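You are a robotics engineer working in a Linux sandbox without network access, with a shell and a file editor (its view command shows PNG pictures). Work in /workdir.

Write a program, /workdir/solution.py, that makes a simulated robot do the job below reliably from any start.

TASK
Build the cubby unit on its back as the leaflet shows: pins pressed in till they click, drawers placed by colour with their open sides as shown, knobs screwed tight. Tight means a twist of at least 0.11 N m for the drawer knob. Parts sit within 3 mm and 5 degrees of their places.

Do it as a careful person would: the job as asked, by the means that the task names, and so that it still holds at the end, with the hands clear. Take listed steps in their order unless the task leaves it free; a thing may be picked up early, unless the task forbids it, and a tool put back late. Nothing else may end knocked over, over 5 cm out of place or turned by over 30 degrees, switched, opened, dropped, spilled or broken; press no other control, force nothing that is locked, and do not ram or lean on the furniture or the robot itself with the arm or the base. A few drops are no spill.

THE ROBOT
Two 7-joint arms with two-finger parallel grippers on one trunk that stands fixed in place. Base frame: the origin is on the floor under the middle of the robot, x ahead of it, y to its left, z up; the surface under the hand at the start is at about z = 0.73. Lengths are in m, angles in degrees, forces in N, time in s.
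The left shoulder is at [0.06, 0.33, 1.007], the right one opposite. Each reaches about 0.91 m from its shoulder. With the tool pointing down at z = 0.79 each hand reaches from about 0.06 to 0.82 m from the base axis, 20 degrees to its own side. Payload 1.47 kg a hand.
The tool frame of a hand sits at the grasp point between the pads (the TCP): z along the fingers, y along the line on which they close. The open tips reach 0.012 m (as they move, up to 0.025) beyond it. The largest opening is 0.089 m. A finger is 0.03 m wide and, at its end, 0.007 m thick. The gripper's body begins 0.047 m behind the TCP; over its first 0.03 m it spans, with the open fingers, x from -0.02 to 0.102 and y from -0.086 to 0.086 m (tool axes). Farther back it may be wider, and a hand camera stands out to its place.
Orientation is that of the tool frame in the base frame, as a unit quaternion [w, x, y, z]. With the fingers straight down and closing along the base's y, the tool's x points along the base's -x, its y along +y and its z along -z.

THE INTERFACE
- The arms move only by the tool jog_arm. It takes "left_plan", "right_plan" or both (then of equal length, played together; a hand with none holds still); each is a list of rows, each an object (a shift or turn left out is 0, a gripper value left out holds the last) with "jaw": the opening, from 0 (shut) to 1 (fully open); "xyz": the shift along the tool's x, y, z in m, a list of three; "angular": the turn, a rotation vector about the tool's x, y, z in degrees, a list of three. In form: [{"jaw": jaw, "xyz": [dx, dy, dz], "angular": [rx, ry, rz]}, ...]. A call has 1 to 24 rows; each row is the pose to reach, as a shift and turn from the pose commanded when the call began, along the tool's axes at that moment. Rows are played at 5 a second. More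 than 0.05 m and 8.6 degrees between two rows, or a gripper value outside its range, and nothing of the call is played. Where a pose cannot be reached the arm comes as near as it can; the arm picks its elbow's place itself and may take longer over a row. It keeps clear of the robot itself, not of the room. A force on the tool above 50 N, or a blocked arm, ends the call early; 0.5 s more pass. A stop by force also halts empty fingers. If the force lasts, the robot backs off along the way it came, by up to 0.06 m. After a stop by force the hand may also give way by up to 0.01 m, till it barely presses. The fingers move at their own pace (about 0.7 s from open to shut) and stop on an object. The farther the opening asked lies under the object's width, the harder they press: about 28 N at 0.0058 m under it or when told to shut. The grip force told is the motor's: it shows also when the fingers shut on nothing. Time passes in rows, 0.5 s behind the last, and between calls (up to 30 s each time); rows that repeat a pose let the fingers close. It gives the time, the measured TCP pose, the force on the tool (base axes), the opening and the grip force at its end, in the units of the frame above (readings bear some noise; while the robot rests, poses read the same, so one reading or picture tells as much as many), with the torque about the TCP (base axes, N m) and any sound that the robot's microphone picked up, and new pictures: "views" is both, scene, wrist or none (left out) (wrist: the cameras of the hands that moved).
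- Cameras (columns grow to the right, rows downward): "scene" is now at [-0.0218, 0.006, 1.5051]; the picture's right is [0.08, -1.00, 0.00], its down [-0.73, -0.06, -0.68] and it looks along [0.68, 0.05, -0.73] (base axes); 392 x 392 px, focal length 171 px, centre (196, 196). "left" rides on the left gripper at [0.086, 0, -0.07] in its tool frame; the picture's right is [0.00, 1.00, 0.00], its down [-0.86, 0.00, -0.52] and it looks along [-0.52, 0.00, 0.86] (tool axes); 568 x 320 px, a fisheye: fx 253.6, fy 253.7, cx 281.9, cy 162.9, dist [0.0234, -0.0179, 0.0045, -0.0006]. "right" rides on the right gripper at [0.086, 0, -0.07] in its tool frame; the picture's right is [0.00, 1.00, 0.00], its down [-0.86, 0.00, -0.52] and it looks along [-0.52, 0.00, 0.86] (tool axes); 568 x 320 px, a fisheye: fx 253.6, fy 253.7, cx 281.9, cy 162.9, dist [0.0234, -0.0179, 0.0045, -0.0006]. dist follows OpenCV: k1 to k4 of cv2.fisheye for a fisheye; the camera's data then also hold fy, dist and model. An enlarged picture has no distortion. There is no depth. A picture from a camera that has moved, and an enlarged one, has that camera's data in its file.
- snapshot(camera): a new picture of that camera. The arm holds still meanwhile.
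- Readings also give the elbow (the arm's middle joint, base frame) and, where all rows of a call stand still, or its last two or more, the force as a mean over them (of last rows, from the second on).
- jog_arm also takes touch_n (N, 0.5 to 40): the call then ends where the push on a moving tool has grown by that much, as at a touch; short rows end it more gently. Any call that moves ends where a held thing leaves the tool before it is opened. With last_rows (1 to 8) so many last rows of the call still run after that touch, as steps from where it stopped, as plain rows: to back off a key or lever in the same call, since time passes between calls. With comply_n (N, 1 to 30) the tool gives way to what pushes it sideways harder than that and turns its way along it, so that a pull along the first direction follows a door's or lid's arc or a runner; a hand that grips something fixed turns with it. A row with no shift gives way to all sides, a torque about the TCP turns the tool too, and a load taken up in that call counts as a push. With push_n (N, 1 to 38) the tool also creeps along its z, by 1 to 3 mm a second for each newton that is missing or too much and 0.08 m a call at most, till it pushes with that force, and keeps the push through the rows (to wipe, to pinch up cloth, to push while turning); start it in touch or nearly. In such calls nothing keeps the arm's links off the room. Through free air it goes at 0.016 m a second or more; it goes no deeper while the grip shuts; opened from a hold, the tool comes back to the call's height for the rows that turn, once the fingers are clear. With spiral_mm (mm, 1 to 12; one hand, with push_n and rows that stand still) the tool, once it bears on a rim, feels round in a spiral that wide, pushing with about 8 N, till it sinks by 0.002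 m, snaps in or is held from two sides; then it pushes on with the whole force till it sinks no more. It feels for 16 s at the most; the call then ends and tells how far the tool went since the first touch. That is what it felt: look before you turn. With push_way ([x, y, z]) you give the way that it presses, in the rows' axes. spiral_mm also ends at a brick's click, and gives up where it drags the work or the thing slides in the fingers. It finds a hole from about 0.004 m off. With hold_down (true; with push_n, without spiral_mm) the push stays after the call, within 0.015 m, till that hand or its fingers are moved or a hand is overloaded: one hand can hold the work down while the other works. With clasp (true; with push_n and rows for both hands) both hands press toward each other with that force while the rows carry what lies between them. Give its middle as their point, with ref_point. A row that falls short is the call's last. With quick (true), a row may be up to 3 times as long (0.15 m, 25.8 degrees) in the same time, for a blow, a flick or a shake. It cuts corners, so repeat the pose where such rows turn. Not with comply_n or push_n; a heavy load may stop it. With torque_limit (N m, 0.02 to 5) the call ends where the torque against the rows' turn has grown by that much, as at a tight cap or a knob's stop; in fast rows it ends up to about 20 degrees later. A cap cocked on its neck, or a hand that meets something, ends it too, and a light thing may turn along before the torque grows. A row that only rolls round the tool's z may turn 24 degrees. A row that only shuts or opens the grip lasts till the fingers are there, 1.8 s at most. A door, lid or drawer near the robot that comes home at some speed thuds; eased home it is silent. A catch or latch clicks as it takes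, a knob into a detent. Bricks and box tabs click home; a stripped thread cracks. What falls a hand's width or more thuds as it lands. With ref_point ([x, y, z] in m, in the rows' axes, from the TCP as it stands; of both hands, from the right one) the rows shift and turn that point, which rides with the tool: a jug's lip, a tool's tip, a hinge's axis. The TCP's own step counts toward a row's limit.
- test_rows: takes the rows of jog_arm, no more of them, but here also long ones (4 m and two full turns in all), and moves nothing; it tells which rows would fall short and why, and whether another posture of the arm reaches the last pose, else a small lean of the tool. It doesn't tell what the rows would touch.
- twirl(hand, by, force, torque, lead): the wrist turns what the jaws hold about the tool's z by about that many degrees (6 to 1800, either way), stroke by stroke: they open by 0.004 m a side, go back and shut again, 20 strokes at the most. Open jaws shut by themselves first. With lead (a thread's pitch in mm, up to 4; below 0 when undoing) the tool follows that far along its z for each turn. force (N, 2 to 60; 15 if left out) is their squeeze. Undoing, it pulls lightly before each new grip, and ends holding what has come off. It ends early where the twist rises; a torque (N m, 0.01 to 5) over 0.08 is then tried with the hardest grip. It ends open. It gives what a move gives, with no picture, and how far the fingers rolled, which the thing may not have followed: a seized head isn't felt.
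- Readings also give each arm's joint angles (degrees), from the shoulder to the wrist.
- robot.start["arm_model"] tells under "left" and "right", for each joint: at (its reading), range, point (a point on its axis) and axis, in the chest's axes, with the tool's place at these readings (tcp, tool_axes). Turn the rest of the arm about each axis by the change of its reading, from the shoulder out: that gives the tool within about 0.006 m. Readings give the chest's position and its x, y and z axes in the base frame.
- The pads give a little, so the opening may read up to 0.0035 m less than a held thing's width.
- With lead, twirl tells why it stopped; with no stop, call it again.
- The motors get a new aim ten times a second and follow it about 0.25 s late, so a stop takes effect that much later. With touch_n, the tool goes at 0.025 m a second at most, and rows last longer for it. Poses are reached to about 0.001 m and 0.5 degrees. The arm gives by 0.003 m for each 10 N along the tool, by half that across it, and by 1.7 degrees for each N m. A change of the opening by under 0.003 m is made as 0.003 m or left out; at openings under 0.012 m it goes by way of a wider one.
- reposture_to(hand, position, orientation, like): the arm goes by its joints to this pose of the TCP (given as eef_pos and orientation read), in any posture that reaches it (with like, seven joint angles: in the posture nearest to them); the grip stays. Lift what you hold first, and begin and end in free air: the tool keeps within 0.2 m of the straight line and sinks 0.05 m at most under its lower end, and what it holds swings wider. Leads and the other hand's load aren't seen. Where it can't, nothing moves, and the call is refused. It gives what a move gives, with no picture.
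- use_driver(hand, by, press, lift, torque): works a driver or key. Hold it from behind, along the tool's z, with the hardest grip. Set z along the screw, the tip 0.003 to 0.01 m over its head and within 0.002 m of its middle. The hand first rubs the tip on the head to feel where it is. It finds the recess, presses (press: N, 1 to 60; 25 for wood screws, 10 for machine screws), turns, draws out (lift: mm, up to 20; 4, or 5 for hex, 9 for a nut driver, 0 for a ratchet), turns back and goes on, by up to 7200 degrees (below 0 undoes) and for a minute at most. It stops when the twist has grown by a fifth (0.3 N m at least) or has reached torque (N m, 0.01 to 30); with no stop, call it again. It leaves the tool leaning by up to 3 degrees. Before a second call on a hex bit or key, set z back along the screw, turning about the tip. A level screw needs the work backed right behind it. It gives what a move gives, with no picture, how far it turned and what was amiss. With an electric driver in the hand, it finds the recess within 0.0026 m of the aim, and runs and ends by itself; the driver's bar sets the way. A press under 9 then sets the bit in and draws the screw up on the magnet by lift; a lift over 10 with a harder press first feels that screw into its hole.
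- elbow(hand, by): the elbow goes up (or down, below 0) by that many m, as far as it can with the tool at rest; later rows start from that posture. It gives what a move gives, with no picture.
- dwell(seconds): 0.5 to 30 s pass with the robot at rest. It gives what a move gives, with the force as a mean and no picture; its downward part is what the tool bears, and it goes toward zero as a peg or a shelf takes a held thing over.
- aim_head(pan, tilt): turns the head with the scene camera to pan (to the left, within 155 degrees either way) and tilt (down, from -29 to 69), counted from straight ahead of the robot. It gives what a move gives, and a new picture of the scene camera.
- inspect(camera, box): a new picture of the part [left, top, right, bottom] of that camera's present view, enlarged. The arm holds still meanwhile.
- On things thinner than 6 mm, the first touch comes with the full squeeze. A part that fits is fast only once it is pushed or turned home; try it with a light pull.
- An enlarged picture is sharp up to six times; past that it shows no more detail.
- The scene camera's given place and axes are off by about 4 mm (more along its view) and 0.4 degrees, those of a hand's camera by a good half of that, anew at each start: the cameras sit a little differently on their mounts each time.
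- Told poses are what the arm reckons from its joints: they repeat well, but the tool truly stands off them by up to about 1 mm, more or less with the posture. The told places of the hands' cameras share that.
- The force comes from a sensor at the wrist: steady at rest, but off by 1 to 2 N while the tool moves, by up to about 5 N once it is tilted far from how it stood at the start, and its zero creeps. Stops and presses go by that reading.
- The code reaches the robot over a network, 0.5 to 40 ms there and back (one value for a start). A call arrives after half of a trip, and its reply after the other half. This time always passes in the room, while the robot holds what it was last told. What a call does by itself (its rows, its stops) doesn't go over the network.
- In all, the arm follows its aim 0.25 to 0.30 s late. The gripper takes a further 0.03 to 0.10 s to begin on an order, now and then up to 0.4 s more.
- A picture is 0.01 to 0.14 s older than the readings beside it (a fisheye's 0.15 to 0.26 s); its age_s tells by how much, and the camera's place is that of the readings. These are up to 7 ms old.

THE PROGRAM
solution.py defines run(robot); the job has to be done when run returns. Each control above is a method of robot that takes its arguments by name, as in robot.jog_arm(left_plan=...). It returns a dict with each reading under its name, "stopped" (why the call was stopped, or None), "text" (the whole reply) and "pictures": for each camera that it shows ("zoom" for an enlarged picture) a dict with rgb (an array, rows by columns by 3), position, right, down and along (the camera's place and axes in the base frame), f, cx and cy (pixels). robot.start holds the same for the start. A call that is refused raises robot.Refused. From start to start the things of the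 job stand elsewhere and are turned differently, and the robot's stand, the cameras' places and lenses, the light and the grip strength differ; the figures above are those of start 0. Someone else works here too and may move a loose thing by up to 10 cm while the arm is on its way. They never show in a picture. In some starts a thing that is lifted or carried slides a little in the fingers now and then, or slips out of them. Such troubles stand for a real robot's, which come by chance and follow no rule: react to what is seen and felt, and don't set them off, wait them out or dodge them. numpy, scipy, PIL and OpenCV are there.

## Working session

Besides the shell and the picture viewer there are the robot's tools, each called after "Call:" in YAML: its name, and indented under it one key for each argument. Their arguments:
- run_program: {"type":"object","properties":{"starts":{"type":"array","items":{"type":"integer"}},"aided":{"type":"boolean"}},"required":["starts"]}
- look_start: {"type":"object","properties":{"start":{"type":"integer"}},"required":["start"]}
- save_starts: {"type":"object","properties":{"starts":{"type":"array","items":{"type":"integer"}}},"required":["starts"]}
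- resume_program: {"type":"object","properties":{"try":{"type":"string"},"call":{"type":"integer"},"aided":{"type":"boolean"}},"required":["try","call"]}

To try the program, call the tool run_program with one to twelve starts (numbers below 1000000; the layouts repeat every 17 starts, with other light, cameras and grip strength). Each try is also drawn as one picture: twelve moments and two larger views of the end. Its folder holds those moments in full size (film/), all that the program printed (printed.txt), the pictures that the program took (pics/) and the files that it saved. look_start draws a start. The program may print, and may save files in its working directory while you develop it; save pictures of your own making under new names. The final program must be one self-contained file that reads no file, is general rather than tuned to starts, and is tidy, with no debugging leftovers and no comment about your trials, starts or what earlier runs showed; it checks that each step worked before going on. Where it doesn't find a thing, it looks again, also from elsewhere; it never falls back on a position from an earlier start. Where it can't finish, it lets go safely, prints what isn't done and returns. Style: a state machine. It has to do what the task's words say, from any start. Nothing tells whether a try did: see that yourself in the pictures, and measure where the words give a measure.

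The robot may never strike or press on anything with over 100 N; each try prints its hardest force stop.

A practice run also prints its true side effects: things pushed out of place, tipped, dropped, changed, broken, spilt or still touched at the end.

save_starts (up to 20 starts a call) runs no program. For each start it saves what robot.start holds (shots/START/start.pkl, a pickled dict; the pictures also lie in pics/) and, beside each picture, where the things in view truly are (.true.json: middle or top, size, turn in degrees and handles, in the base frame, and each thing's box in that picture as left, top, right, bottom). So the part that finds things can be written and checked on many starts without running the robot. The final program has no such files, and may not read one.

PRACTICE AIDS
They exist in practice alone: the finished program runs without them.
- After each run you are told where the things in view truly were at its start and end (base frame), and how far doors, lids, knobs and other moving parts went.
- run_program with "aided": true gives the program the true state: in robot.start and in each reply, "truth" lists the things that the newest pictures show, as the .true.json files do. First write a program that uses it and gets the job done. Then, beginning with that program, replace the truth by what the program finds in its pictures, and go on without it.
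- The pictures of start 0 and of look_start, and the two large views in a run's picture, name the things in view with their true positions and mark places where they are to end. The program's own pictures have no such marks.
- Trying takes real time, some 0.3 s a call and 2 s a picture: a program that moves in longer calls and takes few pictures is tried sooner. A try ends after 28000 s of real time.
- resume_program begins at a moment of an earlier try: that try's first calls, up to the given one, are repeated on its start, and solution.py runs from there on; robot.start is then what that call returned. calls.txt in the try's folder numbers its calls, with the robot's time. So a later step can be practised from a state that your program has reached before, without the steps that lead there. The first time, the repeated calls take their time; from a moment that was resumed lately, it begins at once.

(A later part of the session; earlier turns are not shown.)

```bash
cd /workdir && sed -n 420,600p parts/50_job.py; cat parts/40_world.py
```

```text
        self.carry(0)
        self.measure_hold(self.close_look(part, giver, None))
        tool = part.pose @ grasps.tool[self.leg.grasp]
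        self.go(taker, tool @ shift(0, 0, -STANDOFF - 0.02), grasps.width[self.leg.grasp] + SPREAD, onward=[tool])
        self.world.confirm(part, self.close_look(part, taker, giver), axes=giver.pose)
        self.descend(taker, part.pose @ grasps.tool[self.leg.grasp], free=0.05)
        taker.jaws(0)
        if abs(taker.opening - grasps.width[self.leg.grasp]) > 0.0045:
            taker.jaws(grasps.width[self.leg.grasp] + SPREAD)
            taker.move(taker.aim @ shift(0, 0, -STANDOFF))
            raise Trouble('the other hand missed the part')
        self.hold, self.arm = Hold(taker, part, grasps.tool[self.leg.grasp]), taker
        giver.jaws(min(FULL_OPENING, width + SPREAD))
        giver.move(giver.aim @ shift(0, 0, -STANDOFF))
        return State.ROUTE

    def fit(self):
        """Lowers the part into its place by feel; where it meets a rim, it is aimed and set on anew."""
        (arm, part, _), step = self.hold, self.step
        release = inv(step.target) @ self.leg.goal
        depth = step.fit.entry + 0.006 - release[2, 3]
        self.carry(depth - 0.006 + HOVER)
        self.watch()
        for offset in PECKS:
            self.take_aim(raised(release, depth), offset)
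            step.tried, start = True, arm.aim
            arm.feel(raised(start, -depth - 0.002 * (release[2, 3] < 0.001)), step.fit.force, step=0.003)
            self.check_hold()
            left_over = part.pose[2, 3] - step.target[2, 3]
            if left_over < step.fit.engaged:
                break
            if arm.feel(start, 20)['stopped']:
                raise Trouble(f'the {part.shape.name} is stuck')
            self.check_hold()
        else:
            raise Trouble(f'the {part.shape.name} does not go in')
        step.part, step.fast = part, not part.shape.is_round and left_over < release[2, 3] + 0.002
        if part.shape is not KNOB:
            self.withdraw(arm, self.width + LET_GO)
        if not step.fast:
            return State.FASTEN
        part.pose = step.target
        return State.CHECK

    def take_aim(self, over, offset):
        """Lines the held part up over its place, and looks again as long as that takes much."""
        step = self.step
        for looks_left in (3, 2, 1, 0):
            views = self.look_at_place(self.hold.part)
            in_doubt = self.measure_hold(views) and looks_left > 0
            if step.on:
                step.on.part.slack = sliding(step.on.shape) / 2
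                self.world.confirm(step.on.part, views)
            if self.line_up(shift(offset + in_doubt * HOVER * Z) @ step.target @ over) < 0.005 and not in_doubt:
                break

    def fasten(self):
        """Screws a knob tight, or presses any other part home; a pin has to click."""
        step, part = self.step, self.step.part
        if part.shape is KNOB:
            self.screw(step, part)
        else:
            self.press_home(step, part)
        step.fast, part.pose = True, step.target
        return State.CHECK

    def from_above(self, part, tools, opening):
        """The arm and the pose among these that are handiest for working on a part."""
        room = crowding((HAND + fingers(opening)).gaps(tools, self.world.solids(part), 0.1 * Z))
        costs = np.array([np.maximum(arm.effort(tools), arm.effort(raised(tools, STANDOFF))) + room
                          + 5 * apart(tools, arm.aim) for arm in self.rig.arms])
        if costs.min() == np.inf:
            raise Trouble(f'no hand gets at the {part.shape.name}')
        a, k = np.unravel_index(costs.argmin(), costs.shape)
        return self.rig.arms[a], tools[k]

    def press_home(self, step, part):
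        top = step.target[:3, 3] + (0.009 if part.shape in DRAWERS.values() else 0) * Z
        tools = np.array([shift(top + tip_length(0) * Z) @ turn(Z, degrees) @ FINGERS_DOWN
                          for degrees in range(0, 360, 10)])
        arm, tool = self.from_above(part, tools, 0)
        self.travel(arm, raised(tool, step.fit.engaged + 0.012), 0, onward=[tool])
        for force in PRESS_FORCES:
            reply = arm.feel(raised(tool, -0.016), force, step=0.003)
            home = abs(arm.pose[2, 3] - tool[2, 3]) < (0.004 if 'snap' in reply['text'] else 0.002)
            arm.move(raised(tool, arm.pose[2, 3] - tool[2, 3] + 0.015))
            if home:
                break
        arm.move(raised(tool, STANDOFF), opening=FULL_OPENING, settle=1)
        if not home:
            raise Trouble(f'the {part.shape.name} did not go home')

    def screw(self, step, part):
        """Starts the thread with the grip that brought the knob, and goes on with deep and centred ones."""
        arm, opening = self.arm, KNOB_WIDTH + SPREAD
        centre = (part.pose if not self.holding else step.target)[:2, 3]
        deep = shift(*centre, step.target[2, 3] - 0.015 + tip_length(KNOB_WIDTH))
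        if self.holding:
            self.holding, tool = False, frame(deep[:3, 3], arm.aim[:3, 1], -Z)
            arm.twirl(by=360, lead=KNOB_PITCH)
        else:
            arm, tool = self.from_above(part, deep @ np.array(KNOB.symmetry) @ FINGERS_DOWN, opening)
            self.travel(arm, raised(tool, 0.04), opening, onward=[tool])
        for _ in range(6):
            self.descend(arm, tool, free=max(arm.aim[2, 3] - tool[2, 3], 0))
            reply = arm.twirl(by=720, lead=KNOB_PITCH, torque=KNOB_TORQUE)
            if reply['stopped']:
                break
        self.withdraw(arm, opening)
        if 'torque asked for' not in (reply['stopped'] or ''):
            raise Trouble(f'the knob did not get tight: {reply["stopped"]}')

    def check(self):
        """Looks whether the part has come to its place."""
        step, part = self.step, self.step.part
        views = self.look_at_place(part)
        part.slack = anyhow(part.shape) / 2
        if not self.world.confirm(part, views, least=0.25) or not step.done:
            raise Trouble(f'the {part.shape.name} does not show in its place')
        part.pose = step.target
        return State.CHOOSE

    def recover(self):
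        """Gets the hand clear after a trouble, and goes on from what is left."""
        arm, self.routes = self.arm, None
        if self.holding and self.grips():
            arm.feel(raised(arm.aim, np.clip(self.world.origin[2, 3] + 0.15 - arm.aim[2, 3], 0.002, 0.09)), 25)
            return State.ROUTE
        dropped, self.holding, tcp = self.holding, False, arm.pose[:3, 3]
        if self.world and tcp[2] < self.world.origin[2, 3] + 0.13:
            arm.jaws(min(arm.opening + LET_GO, FULL_OPENING))
            arm.play(arm.path([arm.aim @ shift(0, 0, -0.05)], step=0.02))
        if not self.world or not self.world.steps:
            return State.FIND_KIT
        if isinstance(self.trouble, OutOfReach) and not dropped:
            return State.CHOOSE
        part = self.step and (self.step.part or self.hold and self.hold.part)
        if part:
            self.hint = part.middle + dropped * unit(tcp - part.middle) * max(norm(tcp - part.middle) - 0.05, 0)
            if part is not self.step.part:
                self.world.forget(part)
        self.hold = None
        return State.SURVEY

    def review(self):
        """Looks the whole unit over from several sides."""
        self.look_round(apply(self.world.origin, (0, 0, 0.06)), least=0.36)
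        if not all(step.done for step in self.world.steps):
            self.hold = None
            raise Trouble('the unit is not as the leaflet shows')
        return State.FINISH

    def put_away(self):
        """Lowers the held part onto a free spot of the mat, or else where it is."""
        arm, part, grasp = self.hold
        for spot in self.world.free_spots(part, count=1):
            with suppress(Trouble):
                self.travel(arm, shift((spot - arm.aim @ inv(grasp))[:3, 3] * [1, 1, 0]) @ arm.aim)
        arm.feel(raised(arm.aim, -0.35), 4)
        self.withdraw(arm, self.width + LET_GO)

    def finish(self):
        """Lets go of what is held, takes the hands away and tells what is not done."""
        try:
            if self.holding:
                self.put_away()
            for arm in self.rig.arms:
                self.park(arm)
        except Trouble as trouble:
            print(f'The hands could not be parked: {trouble}')
        steps = self.world.steps if self.world else []
        undone = [step.shape.name for step in steps if not step.done] if steps else ['everything']
        print(f'Not done: {", ".join(undone)}.' if undone else 'The cubby unit is built.')
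        return State.DONE


def run(robot):
    Job(robot).run()


# ---------------------------------------------------------------- what is where

# How a part goes in: the heights over its place at which it first meets the unit, at which it is surely
# on its way and from which it may be let go, the force that counts as a touch, and the hand's greatest lean.
Fit = namedtuple('Fit', 'entry engaged rises force lean')
FITS = {SIDE: Fit(0.008, 0.0055, (0,), 12, 50), SHELF: Fit(0.07, 0.012, (0,), 12, 50),
        DIVIDER: Fit(0.078, 0.0055, (0,), 10, 50), PIN: Fit(0.036, 0.026, (0.014,), 7, 62),
        KNOB: Fit(0.009, 0.0078, (0,), 4, 1),
        **{shape: Fit(0.07, 0.03, (0.002, 0.008, 0.014, 0.022), 8, 35) for shape in DRAWERS.values()}}
UNIT_SLACK = np.array([0.004, 0.004, 0.00003, 0.01, 0.01, 0.5])
VIEW_SLACK = np.array([0.004, 0.004, 0.002, 0.3, 0.3, 0.5])
CELLS = [(-0.032, -0.2 / 3), (0.032, -0.2 / 3), (0.032, 0), (0.032, 0.2 / 3)]
GROUND = Solids.of((-0.6, 0.6, -0.9, 0.9, -0.1, TABLE_LEVEL), (-0.23, 0.138, -0.45, 0.45, -0.1, MAT_LEVEL))
FURNITURE = GROUND + Solids.of((-0.099, 0.099, -0.05, 0.05, MAT_LEVEL, -0.002),
                               (-0.04, 0.04, -0.136, 0.136, MAT_LEVEL, -0.002))


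class Part:
    """A thing that was found, with its pose and the ways in which that pose may be off."""

    def __init__(self, shape, pose, slack):
        self.shape, self.pose, self.slack = shape, pose, slack
        self.votes = np.zeros(4)

    @property
    def solids(self):
        return self.shape.solids.at(self.pose)

    @property
    def middle(self):
        return apply(self.pose, self.shape.middle)

    def orient(self, views, solids, may_flip=True):
        """Settles what the outline leaves open: which end is up, a drawer's open side, or a round part's spin."""
        for flip in self.shape.flips if may_flip else ():
            poses = self.pose, refine(self.shape, self.pose @ flip, views, solids, self.slack / 3)
            kept, flipped = (likeness(self.shape.clues, pose[None], views, solids + self.shape.solids.at(pose),
                                      trust=0.4 * (not self.shape.is_round))[0] for pose in poses)
            self.pose = poses[int(flipped > kept + (0.08 if self.shape.is_round else 0.15))]
        if self.shape.is_round:
            tilted = abs(self.pose[2, 2]) < 0.999
            self.pose = frame(self.pose[:3, 3], np.cross(Z, self.pose[:3, 2]) if tilted else Y, self.pose[:3, 2])
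        elif self.shape in DRAWERS.values():
            turned = [self.pose @ turn(Z, 90 * k) for k in range(4)]
            votes = np.array([openness(pose, views, solids) for pose in turned])
            if votes.any():
                votes += [4 * match(self.shape, pose, views, solids) for pose in turned] + self.votes / 2
                self.pose, self.votes = turned[votes.argmax()], np.roll(votes - votes.max(), -votes.argmax())


class Step:
    """One place on the unit, or on the part of an earlier step, and the part that has been put there."""

    def __init__(self, shape, place, on=None):
        self.shape, self.fit, self.place, self.on = shape, FITS[shape], place, on
        self.part, self.tried, self.fast, self.goes = None, False, False, 0

    @property
    def target(self):
        if self.on is None or self.on.part is None:
            return self.place
        seats = apply(self.on.part.pose, self.on.shape.seats)
        return shift(*seats[norm(seats - self.place[:3, 3], axis=1).argmin(), :2], self.place[2, 3])

    def rise(self, part):
        """How high a part stands over this place; infinite if it is not lined up with it."""
        offset = inv(self.target) @ part.pose
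        skew = (angle_between(offset[:3, 2], Z) / 2 if self.shape.is_round
                else min(norm(rotvec(offset @ symmetry)) for symmetry in self.shape.symmetry))
        lined_up = part.shape is self.shape and norm(offset[:2, 3]) < 0.0035 and skew < 4.5
        return abs(offset[2, 3]) if lined_up else np.inf

    @property
    def done(self):
        return self.part is not None and self.fast and self.rise(self.part) < 0.0028


def leaflet_steps(origin, colours):
    """The leaflet's steps in their order, for a back panel at this pose and these colours of the cells."""
    def place(x, y, z, degrees=0):
        return origin @ shift(x, y, z) @ turn(Z, degrees)

    sides = [Step(SIDE, place(0, y, HEIGHT)) for y in (-0.1, 0.1)]
    shelves = {x: Step(SHELF, place(x, 0, HEIGHT, 90)) for x in (0.064, 0, -0.064)}
    pins = [Step(PIN, place(x, y, HEIGHT + 0.012), shelves[x]) for x in (0.064, -0.064) for y in (0.1, -0.1)]
    dividers = [Step(DIVIDER, place(x, y / 3, HEIGHT)) for x, y in ((0.032, -0.1), (0.032, 0.1), (-0.032, -0.1))]
    drawers = [Step(DRAWERS[colour], place(*cell, 0.08, -90)) for colour, cell in zip(colours, CELLS)]
    knobs = [Step(KNOB, place(*cell, 0.08 + KNOB_LENGTH), on) for cell, on in zip(CELLS, drawers)]
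    return [*sides, *shelves.values(), *pins, *dividers, *drawers, *knobs]


class World:
    """What is known of the table: the unit's frame, the fixtures, the parts and the steps."""

    def __init__(self, origin):
        self.origin, self.props = origin, []
        self.colours, self.parts, self.steps = [], [], []

    def levels(self, point):
        """The heights on which things may rest at this point."""
        over_panel = (abs(apply(inv(self.origin), point)[:2]) < PANEL.size[:2] / 2).all()
        return self.origin[2, 3] + np.array([-TENON, 0, HEIGHT] if over_panel else [TABLE_LEVEL, MAT_LEVEL])

    def solids(self, *without):
        return sum([(FURNITURE + PANEL.solids).at(self.origin), *self.props,
                    *(part.solids for part in self.parts if part not in without)])

    def obstacles(self, *without):
        """The solids, and while things are missing, the layer over the table in which they may be."""
        unknown = [Solids.of((-0.3, 0.3, -0.6, 0.6, 0, 0.085)).at(self.origin)] * bool(self.missing())
        return sum([self.solids(*without), *unknown])

    def settled(self):
        return [step.part for step in self.steps if step.done]

    def loose(self):
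        placed = [step.part for step in self.steps]
        return [part for part in self.parts if part.shape in FITS and part not in placed]

    def strays(self):
        """The loose parts that lie over the back panel."""
        panel = PANEL.solids.at(self.origin)
        return [part for part in self.loose() if part.solids.gaps(np.eye(4)[None], panel, -0.2 * Z)[0] < -0.002]

    def neighbours(self, parts):
        """The other loose parts that are close to these."""
        return [other for other in self.loose() if other not in parts
                and any(other.solids.gaps(np.eye(4)[None], part.solids, horizon=0.03)[0] < 0.02 for part in parts)]

    def free_spots(self, part, count=3):
        """Spots on the mat with room for a part, the handiest first."""
        grid = np.array([self.origin @ shift(x, y, MAT_LEVEL) for x in np.arange(-0.18, 0.1, 0.02)
                         for y in np.arange(-0.4, 0.41, 0.02)])
        radius = max(part.shape.size) / 2 if max(part.shape.size) < 0.1 else 0.05
        room = Solids.rod(radius, 0.05, 0.2).gaps(grid, self.solids(part)[len(GROUND):], -0.048 * Z, horizon=0.05)
        order = np.argsort(norm(grid[:, :2, 3] - (0.45, 0), axis=1) - 6 * room)
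        spots = []
        for spot in grid[order][room[order] > 0.008]:
            if len(spots) < count and all(apart(spot, other) > 0.12 for other in spots):
                spots.append(spot)
        return spots

    def missing(self):
        """The shapes of which fewer are known than there must be."""
        wanted = Counter([PIN_BLOCK, *(step.shape for step in self.steps)])
        return wanted - Counter(part.shape for part in self.parts)

    def forget(self, part):
        self.parts = [other for other in self.parts if other is not part]
        self.sort_out()

    def sort_out(self):
        """Finds which part stands in the place of each step."""
        for step in self.steps:
            step.part = next((part for part in self.parts if step.rise(part) < step.fit.engaged), None)

    def add_racks(self):
        """Each board that stands on the mat is flanked by the two blocks of its rack."""
        for part in self.parts:
            if part.shape.size[1] == BOARD and part.pose[2, 2] > 0.99:
                foot = part.solids.bottom() - part.pose[2, 3]
                self.props.append(Solids.of(*((-0.015, 0.015, side * 0.0065, side * 0.0185, foot, foot + 0.02)
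                                              for side in (-1, 1))).at(part.pose))

    def confirm(self, part, views, axes=None, least=0.3):
        """Corrects a part's pose as far as the pictures call for it; false if they do not show it there."""
        solids = self.solids(part)
        pose, score = locate(part.shape, part.pose, views, solids, part.slack, axes)
        if score >= least:
            may_flip, part.pose = part not in self.settled(), pose
            part.orient(views, solids, may_flip)
        return score >= least

    def align(self, views):
        """Takes the unit to stand where the first picture shows it, and brings the other pictures in line."""
        placed = self.settled()
        boards = [(PANEL, np.eye(4))] + [(part.shape, inv(self.origin) @ part.pose) for part in placed
                                         if not part.shape.is_round]
        whole = Shape('unit', PANEL.size, sum(shape.body.at(pose) for shape, pose in boards),
                      sum(shape.marks.at(pose) for shape, pose in boards))
        others = sum([GROUND.at(self.origin), *(part.solids for part in self.parts if part not in placed)])
        motion = locate(whole, self.origin, views[:1], others, UNIT_SLACK)[0] @ inv(self.origin)
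        self.origin = motion @ self.origin
        for step in self.steps:
            step.place = motion @ step.place
        for part in placed:
            part.pose = motion @ part.pose
        for view in views[1:]:
            seen = locate(whole, self.origin, [view], others, VIEW_SLACK)[0]
            view.move(self.origin @ inv(seen))

    def update(self, views, centre, reach, least):
        """Checks the parts round a point against the pictures, and finds those that are missing.

        Parts that are fast in their places are doubted only once no missing one may hide them.
        """
        settled, doubt = self.settled(), 0 if self.missing() else 0.27
        for part in [part for part in self.parts if norm((part.middle - centre)[:2]) < reach]:
            stays = part in settled and match(part.shape, part.pose, views, self.solids(part), trust=0.65) >= doubt
            if not stays and not self.confirm(part, views):
                self.forget(part)
        known, low = len(self.parts), np.array([*centre[:2] - reach, self.origin[2, 3] + TABLE_LEVEL])
        rough = list(guesses(self.missing(), views, low, low + [2 * reach, 2 * reach, 0.17]))
        for is_round in (False, True):
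            for step in self.steps:
                if step.tried and step.part is None and step.shape.is_round == is_round:
                    self.consider(Part(step.shape, step.target, sliding(step.shape) / 3), views,
                                  least * (0.8 if is_round else 1.2))
            solids = self.solids()
            found = [(merit, Part(shape, exact, slack)) for shape, pose in rough
                     if shape.is_round == is_round and self.has_room(shape, pose, 0.007 if is_round else 0.01)
                     and match(shape, pose, views, solids) > 0.6 * least
                     for merit, exact, slack in settle(shape, pose, views, solids, self.levels(pose[:3, 3]))]
            for _, part in sorted(found, key=lambda guess: -guess[0]):
                self.consider(part, views, least)
        for part in self.parts[known:]:
            part.orient(views, self.solids(part))
        self.sort_out()
        if settled and not doubt and not self.missing():
            self.update(views, centre, reach, least)

    def has_room(self, shape, pose, overlap):
        bodies = sum([PANEL.body.at(self.origin), *(part.shape.body.at(part.pose) for part in self.parts)])
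        return min(shape.body.at(pose).gap(bodies), shape.solids.at(pose).gap(GROUND.at(self.origin))) > -overlap

    def consider(self, part, views, least):
        """Takes a guess for a missing part if it rests on something, shows well and has room.

        One that shows very well may overlap more, as the parts that it leans on may have given way.
        """
        solids = self.solids()
        if part.shape in self.missing() and part.solids.gap(solids) < 0.004:
            score = match(part.shape, part.pose, views, solids)
            if (score > least and sum(view.shows(part.middle) for view in views) > 1
                    and self.has_room(part.shape, part.pose, np.interp(score, [0.4, 0.5], [0.004, 0.009]))):
                self.parts.append(part)
```

```bash
cd /workdir && cat parts/45_plan.py parts/20_rig.py parts/35_eyes.py
```

```text
# ---------------------------------------------------------------- planning

SPREAD, LET_GO = 0.014, 0.007
STANDOFF = 0.075
DIRECT_ENOUGH, LAST_RESORT = 9, 50
Grasps = namedtuple('Grasps', 'tool width cost')
Leg = namedtuple('Leg', 'cost kind goal grasp')


@cache
def grasps_of(shape):
    """The ways to hold a shape: the tool's poses in its frame, the widths and what each costs."""
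    rows = []
    for grip in shape.grips:
        axes = [spin[:3, :3] @ grip.axis for spin in shape.symmetry] if shape.is_round else [grip.axis, -grip.axis]
        tools = np.array([frame(grip.point, axis, X if axis[2] else -Z) @ turn(Y, tilt)
                          @ shift(aside, 0, grip.bite - tip_length(grip.width))
                          for axis in axes for tilt in range(0, 360, 15) for aside in (0, -0.01, 0.01)])
        clear = (HAND + fingers(grip.width + 0.004)).gaps(tools, shape.solids) > 0.0015
        rows += [(tool, grip.width, grip.cost + 1.5 * (k % 3 > 0)) for k, tool in enumerate(tools) if clear[k]]
    return Grasps(*map(np.array, zip(*rows)))


def crowding(gaps):
    return np.where(gaps < 0.0005, np.inf, 2.5 * (1 - gaps / 0.012) ** 2)


def strains(arms, shape, poses, solids, spread=SPREAD, lean=62):
    """What it costs to take or to leave a part: by arm, by pose of the part and by grasp."""
    grasps = grasps_of(shape)
    tools = np.array(poses)[:, None] @ grasps.tool
    costs = np.array([np.maximum(arm.effort(tools), arm.effort(raised(tools, 0.1))) for arm in arms])
    costs[:, angle_between(-Z, tools[..., :3, 2]) > lean] = np.inf
    for width in set(grasps.width):
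        hand = HAND + fingers(width, width + spread)
        which = np.isfinite(costs).any(0) & (grasps.width == width)
        gaps = hand.gaps(tools[which], solids, -STANDOFF * tools[which][:, :3, 2])
        gaps[gaps > 0] = np.minimum(gaps[gaps > 0], hand.gaps(tools[which][gaps > 0], solids, 0.1 * Z))
        costs[:, which] += crowding(gaps)
    return costs


class Routes:
    """For each arm and grasp, the cheapest next leg of a held part's way to the place of a step.

    A leg goes to the place itself, to a free spot on the mat for a new grasp, or to the other hand.
    A part that the step does not take, or not while others lie on the unit, is just to be set aside.
    """

    def __init__(self, arms, world, step, part):
        self.arms, self.world, self.part, self.shape = arms, world, part, part.shape
        self.grasps, self.solids = grasps_of(part.shape), world.solids(part)
        self.legs = [[Leg(np.inf, None, None, None)] * len(self.grasps.cost) for _ in arms]
        self.unfit = np.where(self.grasps.cost < MAKESHIFT, 0, np.inf)
        self.is_wanted = part.shape is step.shape and step.part is None and set(world.strays()) <= {part}
        if self.is_wanted:
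            rises, goals = zip(*((rise, raised(step.target @ symmetry, rise))
                                 for symmetry in self.shape.symmetry for rise in step.fit.rises))
            costs = strains(arms, self.shape, goals, self.solids, LET_GO, step.fit.lean)
            self.offer(State.FIT, goals, costs + 60 * np.array(rises)[:, None] + self.unfit)

    def costs(self):
        return np.array([[leg.cost for leg in legs] for legs in self.legs])

    def offer(self, kind, goals, costs):
        """Takes over those goals that are cheaper than what is known; costs are by arm, goal and grasp."""
        for a, n in zip(*np.nonzero(costs.min(1) < self.costs())):
            self.legs[a][n] = Leg(costs[a, :, n].min(), kind, goals[costs[a, :, n].argmin()], None)

    def rests(self):
        """Poses in which the part may be set down: upright, or lying if it is not upright now."""
        upright = self.part.pose[2, 2] > 0.85
        attitudes = [np.eye(4)] * (self.shape is not PIN)
        if self.shape is PIN or not upright:
            attitudes += ([turn(Y, 83)] if self.shape.is_round
                          else [turn(X, 90), turn(X, -90)] if self.shape.size[1] == BOARD
                          else [turn(Y, 90) @ turn(Z, degrees) for degrees in (0, 90, 180, 270)])
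        poses = [spot @ turn(Z, degrees) @ attitude @ shift(-self.shape.middle)
                 for spot in self.world.free_spots(self.part) for attitude in attitudes
                 for degrees in range(0, 360, 45 if attitude[2, 2] < 1 else 30)]
        mat = self.world.origin[2, 3] + MAT_LEVEL
        poses = np.array([raised(pose, mat - self.shape.solids.at(pose).bottom()) for pose in poses])
        return poses[self.shape.solids.gaps(poses, self.solids[len(GROUND):]) > 0.006] if len(poses) else poses

    def allow_rests(self):
        """Adds legs to free spots; one from which no way on is known is the last resort."""
        rests = self.rests()
        if len(rests):
            costs = strains(self.arms, self.shape, rests, self.solids)
            for _ in range(3):
                rest_of_way = np.minimum(self.costs()[:, None], LAST_RESORT) * self.is_wanted
                onward = (costs + self.grasps.cost + rest_of_way).min((0, 2))
                self.offer(State.SET_DOWN, rests, costs + onward[:, None] + 6)

    def allow_handover(self, wanted):
        """Adds handovers in the air for the grasps that cost least by wanted."""
        poses = np.array([shift(0.45, 0, 1.08) @ turn(Z, a) @ turn(Y, b) @ turn(Z, c) @ shift(-self.shape.middle)
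                          for a in range(0, 360, 30) for b in range(0, 181, 30) for c in range(0, 360, 30)])
        onward, (tools, widths, _) = self.costs() + self.grasps.cost, self.grasps

        def efforts(arm, which):
            hands = poses[:, None] @ tools[which]
            return np.where(arm.outward * arm.wrist(hands)[..., 1] > 0.12, arm.effort(hands), np.inf)

        for a, (giver, taker) in enumerate(itertools.permutations(self.arms)):
            takes = np.argsort(onward[1 - a])[:150]
            takes = takes[widths[takes] == widths[takes[0]]]
            hand, taking = HAND + fingers(widths[takes[0]], widths[takes[0]] + SPREAD), efforts(taker, takes)
            for n in np.argsort(wanted[a])[:min(60, np.isfinite(wanted[a]).sum())]:
                giving = (HAND + fingers(widths[n], widths[n] + LET_GO)).at(tools[n])
                gaps = hand.gaps(tools[takes], giving, -STANDOFF * tools[takes, :3, 2])
                costs = (efforts(giver, [n]) + taking) / 2 + onward[1 - a, takes] + 3 * crowding(gaps - 0.003) + 8
                h, m = np.unravel_index(costs.argmin(), costs.shape)
                if costs[h, m] < self.legs[a][n].cost:
                    self.legs[a][n] = Leg(costs[h, m], State.HAND_OVER, poses[h], takes[m])

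    def best(self, entry):
        """The cheapest total, arm and grasp, given what it costs to come to hold the part each way."""
        if (entry + self.costs()).min() > DIRECT_ENOUGH:
            self.allow_rests()
        if (entry + self.costs()).min() > 2.5 * DIRECT_ENOUGH and not self.shape.is_round:
            self.allow_handover(entry + self.unfit)
        totals = entry + self.costs()
        return totals.min(), *np.unravel_index(totals.argmin(), totals.shape)


# ---------------------------------------------------------------- arms

FULL_OPENING = 0.0888
CAMERA = np.array([0.086, 0, -0.07])
FINGERS_DOWN = turn(Y, 180)


def tip_length(opening):
    """How far the finger tips reach beyond the TCP."""
    return np.interp(opening, [0, 0.0137, 0.0268, 0.04, 0.0532, 0.0708, FULL_OPENING],
                     [0.0243, 0.0255, 0.0254, 0.0242, 0.0227, 0.0186, 0.0124])


def fingers(opening, widest=None):
    """The room that the fingers take between two openings, in the tool frame."""
    widest = widest or opening
    inner, outer, tip, root = opening / 2, widest / 2, tip_length(opening), tip_length(widest) - 0.04
    one = np.array([(-0.015, 0.015, inner, inner + 0.007, root, tip),
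                    (-0.015, 0.015, inner, outer + 0.007, root, tip_length(widest)),
                    (-0.009, 0.009, inner + 0.007, outer + 0.0145, root, tip - 0.008),
                    (-0.014, 0.014, inner + 0.003, outer + 0.021, root - 0.016, tip - 0.04),
                    (-0.014, 0.014, inner + 0.003, outer + 0.04, root - 0.045, tip - 0.052)])
    return Solids.of(*one, *(one * [1, 1, -1, -1, 1, 1]))


PALM = Solids.of((-0.028, 0.028, -0.054, 0.054, -0.1, -0.045))
HAND = PALM + Solids.of((-0.04, 0.04, -0.054, 0.054, -0.2, -0.1), (-0.065, 0.065, -0.065, 0.065, -0.31, -0.2),
                        (-0.057, -0.03, -0.02, 0.02, -0.12, -0.076), (0.07, 0.104, -0.018, 0.018, -0.1, -0.055),
                        (0.03, 0.09, -0.008, 0.008, -0.125, -0.085))


class Rig:
    """The robot, its newest readings and its two arms."""

    def __init__(self, robot):
        self.robot = robot
        self.readings = dict(robot.start)
        self.arms = [Arm(self, side) for side in ('left', 'right')]

    def call(self, tool, **arguments):
        try:
            reply = getattr(self.robot, tool)(**arguments)
        except self.robot.Refused as refusal:
            raise Trouble(f'{tool} was refused: {refusal}') from refusal
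        self.readings.update(reply)
        return reply

    def other(self, arm):
        return self.arms[arm is self.arms[0]]


class Arm:
    """One arm. It keeps track of the commanded pose, from which the rows count."""

    def __init__(self, rig, side):
        self.rig, self.side = rig, side
        model = rig.readings['arm_model'][side]
        points, tool_z = np.array(model['point']), np.array(model['tool_axes'][2])
        wrist_to_tcp = np.array(model['tcp']) - points[5]
        self.shoulder = points[0] + rig.readings['chest position']
        self.length = norm(points[3] - points[0]) + norm(points[4] - points[3])
        self.hand_length = wrist_to_tcp @ tool_z
        self.wrist_offset = norm(np.cross(wrist_to_tcp, tool_z))
        self.roll_sense = -np.sign(np.dot(model['axis'][6], tool_z))
        self.outward = np.sign(self.shoulder[1])
        self.aim = self.pose
        self.mishaps = []

    def reading(self, name):
        return self.rig.readings[f'{self.side}_{name}']

    @property
    def pose(self):
        pose = shift(self.reading('eef_pos'))
        pose[:3, :3] = Rotation.from_quat(np.roll(self.reading('orientation'), -1)).as_matrix()
        return pose

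    @property
    def opening(self):
        return self.reading('grip_width')

    @property
    def roll(self):
        """The last joint's angle, counted like the hand's turn about the vertical."""
        return self.roll_sense * self.reading('joint angles')[6]

    @property
    def wound_up(self):
        """Whether the shoulder has drifted far from the posture with the elbow on top."""
        return abs(self.reading('joint angles')[2]) > 55

    @property
    def solids(self):
        """The room that the arm takes, with the limbs drawn generously."""
        joints = [self.shoulder, np.array(self.reading('elbow')), self.wrist(self.pose)]
        limbs = sum(Solids.rod(0.125, -0.08, norm(end - start) + 0.08).at(frame(start, X + Y, end - start))
                    for start, end in zip(joints, joints[1:]))
        return limbs + (HAND + fingers(self.opening)).at(self.pose)

    def wrist(self, poses):
        return poses[..., :3, 3] - self.hand_length * poses[..., :3, 2]

    def outreach(self, poses):
        return bearing(self.wrist(poses) - self.shoulder)

    def roll_for(self, poses, near=0.0):
        """The roll of the wrist that poses roughly take."""
        x, z = poses[..., :3, 0], poses[..., :3, 2]
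        heading = bearing(x + x[..., 2:] * (z - Z) / np.maximum(1 - z[..., 2:], 1e-6))
        return near + wrapped(heading - self.outreach(poses) - near)

    def effort(self, poses):
        """How awkward poses are for this arm; infinite where they are out of reach."""
        tool_z, wrist = poses[..., :3, 2], self.wrist(poses)
        to_wrist = wrist - self.shoulder
        aside = norm(np.cross(to_wrist, tool_z), axis=-1)
        slack = self.length - np.hypot((to_wrist * tool_z).sum(-1), aside - self.wrist_offset)
        off_shoulders = np.hypot(to_wrist[..., 0], abs(wrist[..., 1]) - abs(self.shoulder[1]))
        roll = abs(self.roll_for(poses))
        effort = (np.maximum(0, 0.05 - slack) * 50 + np.maximum(0, roll - 115) / 15
                  + np.maximum(0, 0.23 - off_shoulders) * 80 + (angle_between(-Z, tool_z) / 28) ** 2
                  + np.maximum(0, -self.outward * to_wrist[..., 1] - 0.4) * 12
                  + np.maximum(0, -self.outward * bearing(to_wrist) - 66) / 3
                  + np.maximum(0, 0.28 - norm(wrist[..., :2], axis=-1)) * 40)
        for pose in self.mishaps:
            effort = effort + 8 * np.exp(-(apart(poses, pose, lever=0.15) / 0.11) ** 2)
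        return np.where((slack < 0.008) | (roll > 155) | (off_shoulders < 0.155), np.inf, effort)

    def path(self, goals, step=0.048, degrees=8.3):
        """Rows along straight lines through the goals; the wrist turns the way that it is free to."""
        def lean(pose):
            return unit(np.cross(-Z, pose[:3, 2])) * angle_between(-Z, pose[:3, 2])

        rows, last = [], self.aim
        roll = self.roll_for(last, self.roll)
        for goal in goals:
            next_roll = self.roll_for(goal, roll if norm(rotvec(inv(last) @ goal)) < 15 else 0)
            start, end = last[:3, 3], goal[:3, 3]
            heading = roll + self.outreach(last)
            swing = next_roll - roll + wrapped(self.outreach(goal) - self.outreach(last))
            count = int(np.ceil(max(norm(end - start) / step, 1e-6,
                                    1.1 * np.hypot(swing, norm(lean(goal) - lean(last))) / degrees)))
            for share in np.arange(1, count + 1) / count:
                rows.append(shift(start + share * (end - start)) @ turn(lean(last) + share * (lean(goal) - lean(last)))
                            @ turn(Z, heading + share * swing + 180) @ FINGERS_DOWN)
            last, roll = goal, next_roll
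        return rows

    def plan(self, poses, opening=None):
        """The rows for these poses, as far as they stay within three quarters of a turn."""
        rows, last = [], np.zeros(3)
        for step in inv(self.aim) @ np.array(poses):
            last = min((rotvec(step) - whole * unit(rotvec(step)) for whole in (0, 360)),
                       key=lambda angles: norm(angles - last))
            if norm(last) > 270:
                break
            rows.append({'xyz': step[:3, 3].tolist(), 'angular': last.tolist()})
            if opening is not None:
                rows[-1]['jaw'] = float(np.clip(opening / FULL_OPENING, 0, 1))
        return {f'{self.side}_plan': rows}

    def play(self, poses, opening=None, **options):
        """Plays rows until they end or a stop comes, and gives the last reply."""
        while True:
            batch, poses = poses[:20], poses[20:]
            reply = self.rig.call('jog_arm', **self.plan(batch, opening), **options)
            if "on the row's line" in (reply['stopped'] or ''):
                way = unit(batch[-1][:3, 3] - self.aim[:3, 3])
                self.aim = shift(way * (way @ (self.pose[:3, 3] - self.aim[:3, 3]))) @ self.aim
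            else:
                self.aim = self.pose if reply['stopped'] else batch[-1]
            if reply['stopped'] or not poses:
                return reply

    def shortfall(self, goals):
        """The first pose on the way through these goals that the arm would not get to, if any."""
        poses = self.path(goals, step=0.3, degrees=45)[:17]
        found = re.search(r'fall short: row (\d+)', self.rig.call('test_rows', **self.plan(poses))['text'])
        return poses[int(found[1]) - 1] if found else None

    def move(self, *goals, opening=None, settle=0):
        """Goes through the goals in free air, with a beat at each corner, and learns how far its aim is off."""
        way = [pose for goal in goals[:-1] for pose in (goal, goal)] + [goals[-1]] * (1 + settle)
        for _ in range(2):
            distance = apart(self.aim, goals[-1])
            reply = self.play(self.path(way), opening)
            lag, way = inv(goals[-1]) @ self.pose, [goals[-1]] * 2
            if reply['stopped']:
                raise Trouble(f'the {self.side} hand was stopped: {reply["stopped"]}')
            share = min(0.35 + 3 * distance + 150 * norm(lag[:3, 3]), 0.9)
            self.aim = goals[-1] @ shift(share * lag[:3, 3]) @ turn(rotvec(lag), 0.5 * share)
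            if norm(lag[:3, 3]) < 0.004:
                return
        self.mishaps.append(goals[-1])
        raise OutOfReach(f'the {self.side} hand fell short')

    def reposture(self, goal):
        """Goes to a pose high up, with the elbow on top if there is a way to that."""
        quaternion = np.roll(Rotation.from_matrix(goal[:3, :3]).as_quat(), 1)
        like = np.array([-self.outward * self.outreach(goal), 0, 0, 110, 0, 70, self.roll_sense * self.roll_for(goal)])
        where = {'hand': self.side, 'position': goal[:3, 3].tolist(), 'orientation': quaternion.tolist()}
        try:
            self.rig.call('reposture_to', **where, like=like.tolist())
        except Trouble:
            self.rig.call('reposture_to', **where)
        self.aim = self.pose

    def feel(self, goal, force, step=0.005):
        """Creeps to the goal and stops at a touch."""
        return self.play(self.path([goal], step=step), touch_n=force)

    def jaws(self, opening):
        return self.play([self.aim], opening)

    def twirl(self, **options):
        reply = self.rig.call('twirl', hand=self.side, **options)
        self.aim = self.pose
        return reply


class Eyes:
    """Takes enlarged pictures with the three cameras."""

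    def __init__(self, rig):
        self.rig = rig
        self.lenses = dict(rig.readings['pictures'])
        self.cameras = {'scene': Camera((0.005, 0.5)), 'left': Camera((0.002, 0.3)), 'right': Camera((0.002, 0.3))}
        self.seats = {arm.side: inv(arm.pose) @ told_pose(self.lenses[arm.side]) for arm in rig.arms}

    def picture(self, arm, point, radius):
        """A picture of the space round a point, from this arm's hand or else from the head."""
        name = arm.side if arm else 'scene'
        lens = self.lenses[name]
        local = apply(inv(arm.pose @ self.seats[name] if arm else told_pose(lens)), point)
        off_axis, angle = np.arctan2(norm(local[:2]), local[2]), np.arctan(radius / norm(local))
        pixel = (lens['cx'], lens['cy']) + lens['f'] * unit(local[:2]) * (off_axis if arm else np.tan(off_axis))
        size = np.array(lens['rgb'].shape[1::-1])
        half = int(np.clip(lens['f'] * angle, size[0] / 12 + 1, 145))
        left, top = np.clip(pixel - half, 0, size - 2 * half).astype(int).tolist()
        reply = self.rig.call('inspect', camera=name, box=[left, top, left + 2 * half, top + 2 * half])
        screens = sum(fingers(arm.opening).at(arm.pose) if other is arm else other.solids for other in self.rig.arms)
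        return View(reply['pictures']['zoom'], self.cameras[name], screens)

    def turn_head(self, pan):
        self.lenses['scene'] = self.rig.call('aim_head', pan=pan, tilt=50)['pictures']['scene']


def viewpoint(point, azimuth, slant, distance):
    """The tool's pose from which its camera sees the point above the fingers."""
    tool = turn(Z, azimuth + 180) @ turn(Y, 22 - slant) @ FINGERS_DOWN
    eye = point + distance * (turn(Z, azimuth) @ turn(Y, slant))[:3, 2]
    return shift(eye - tool[:3, :3] @ CAMERA) @ tool
```

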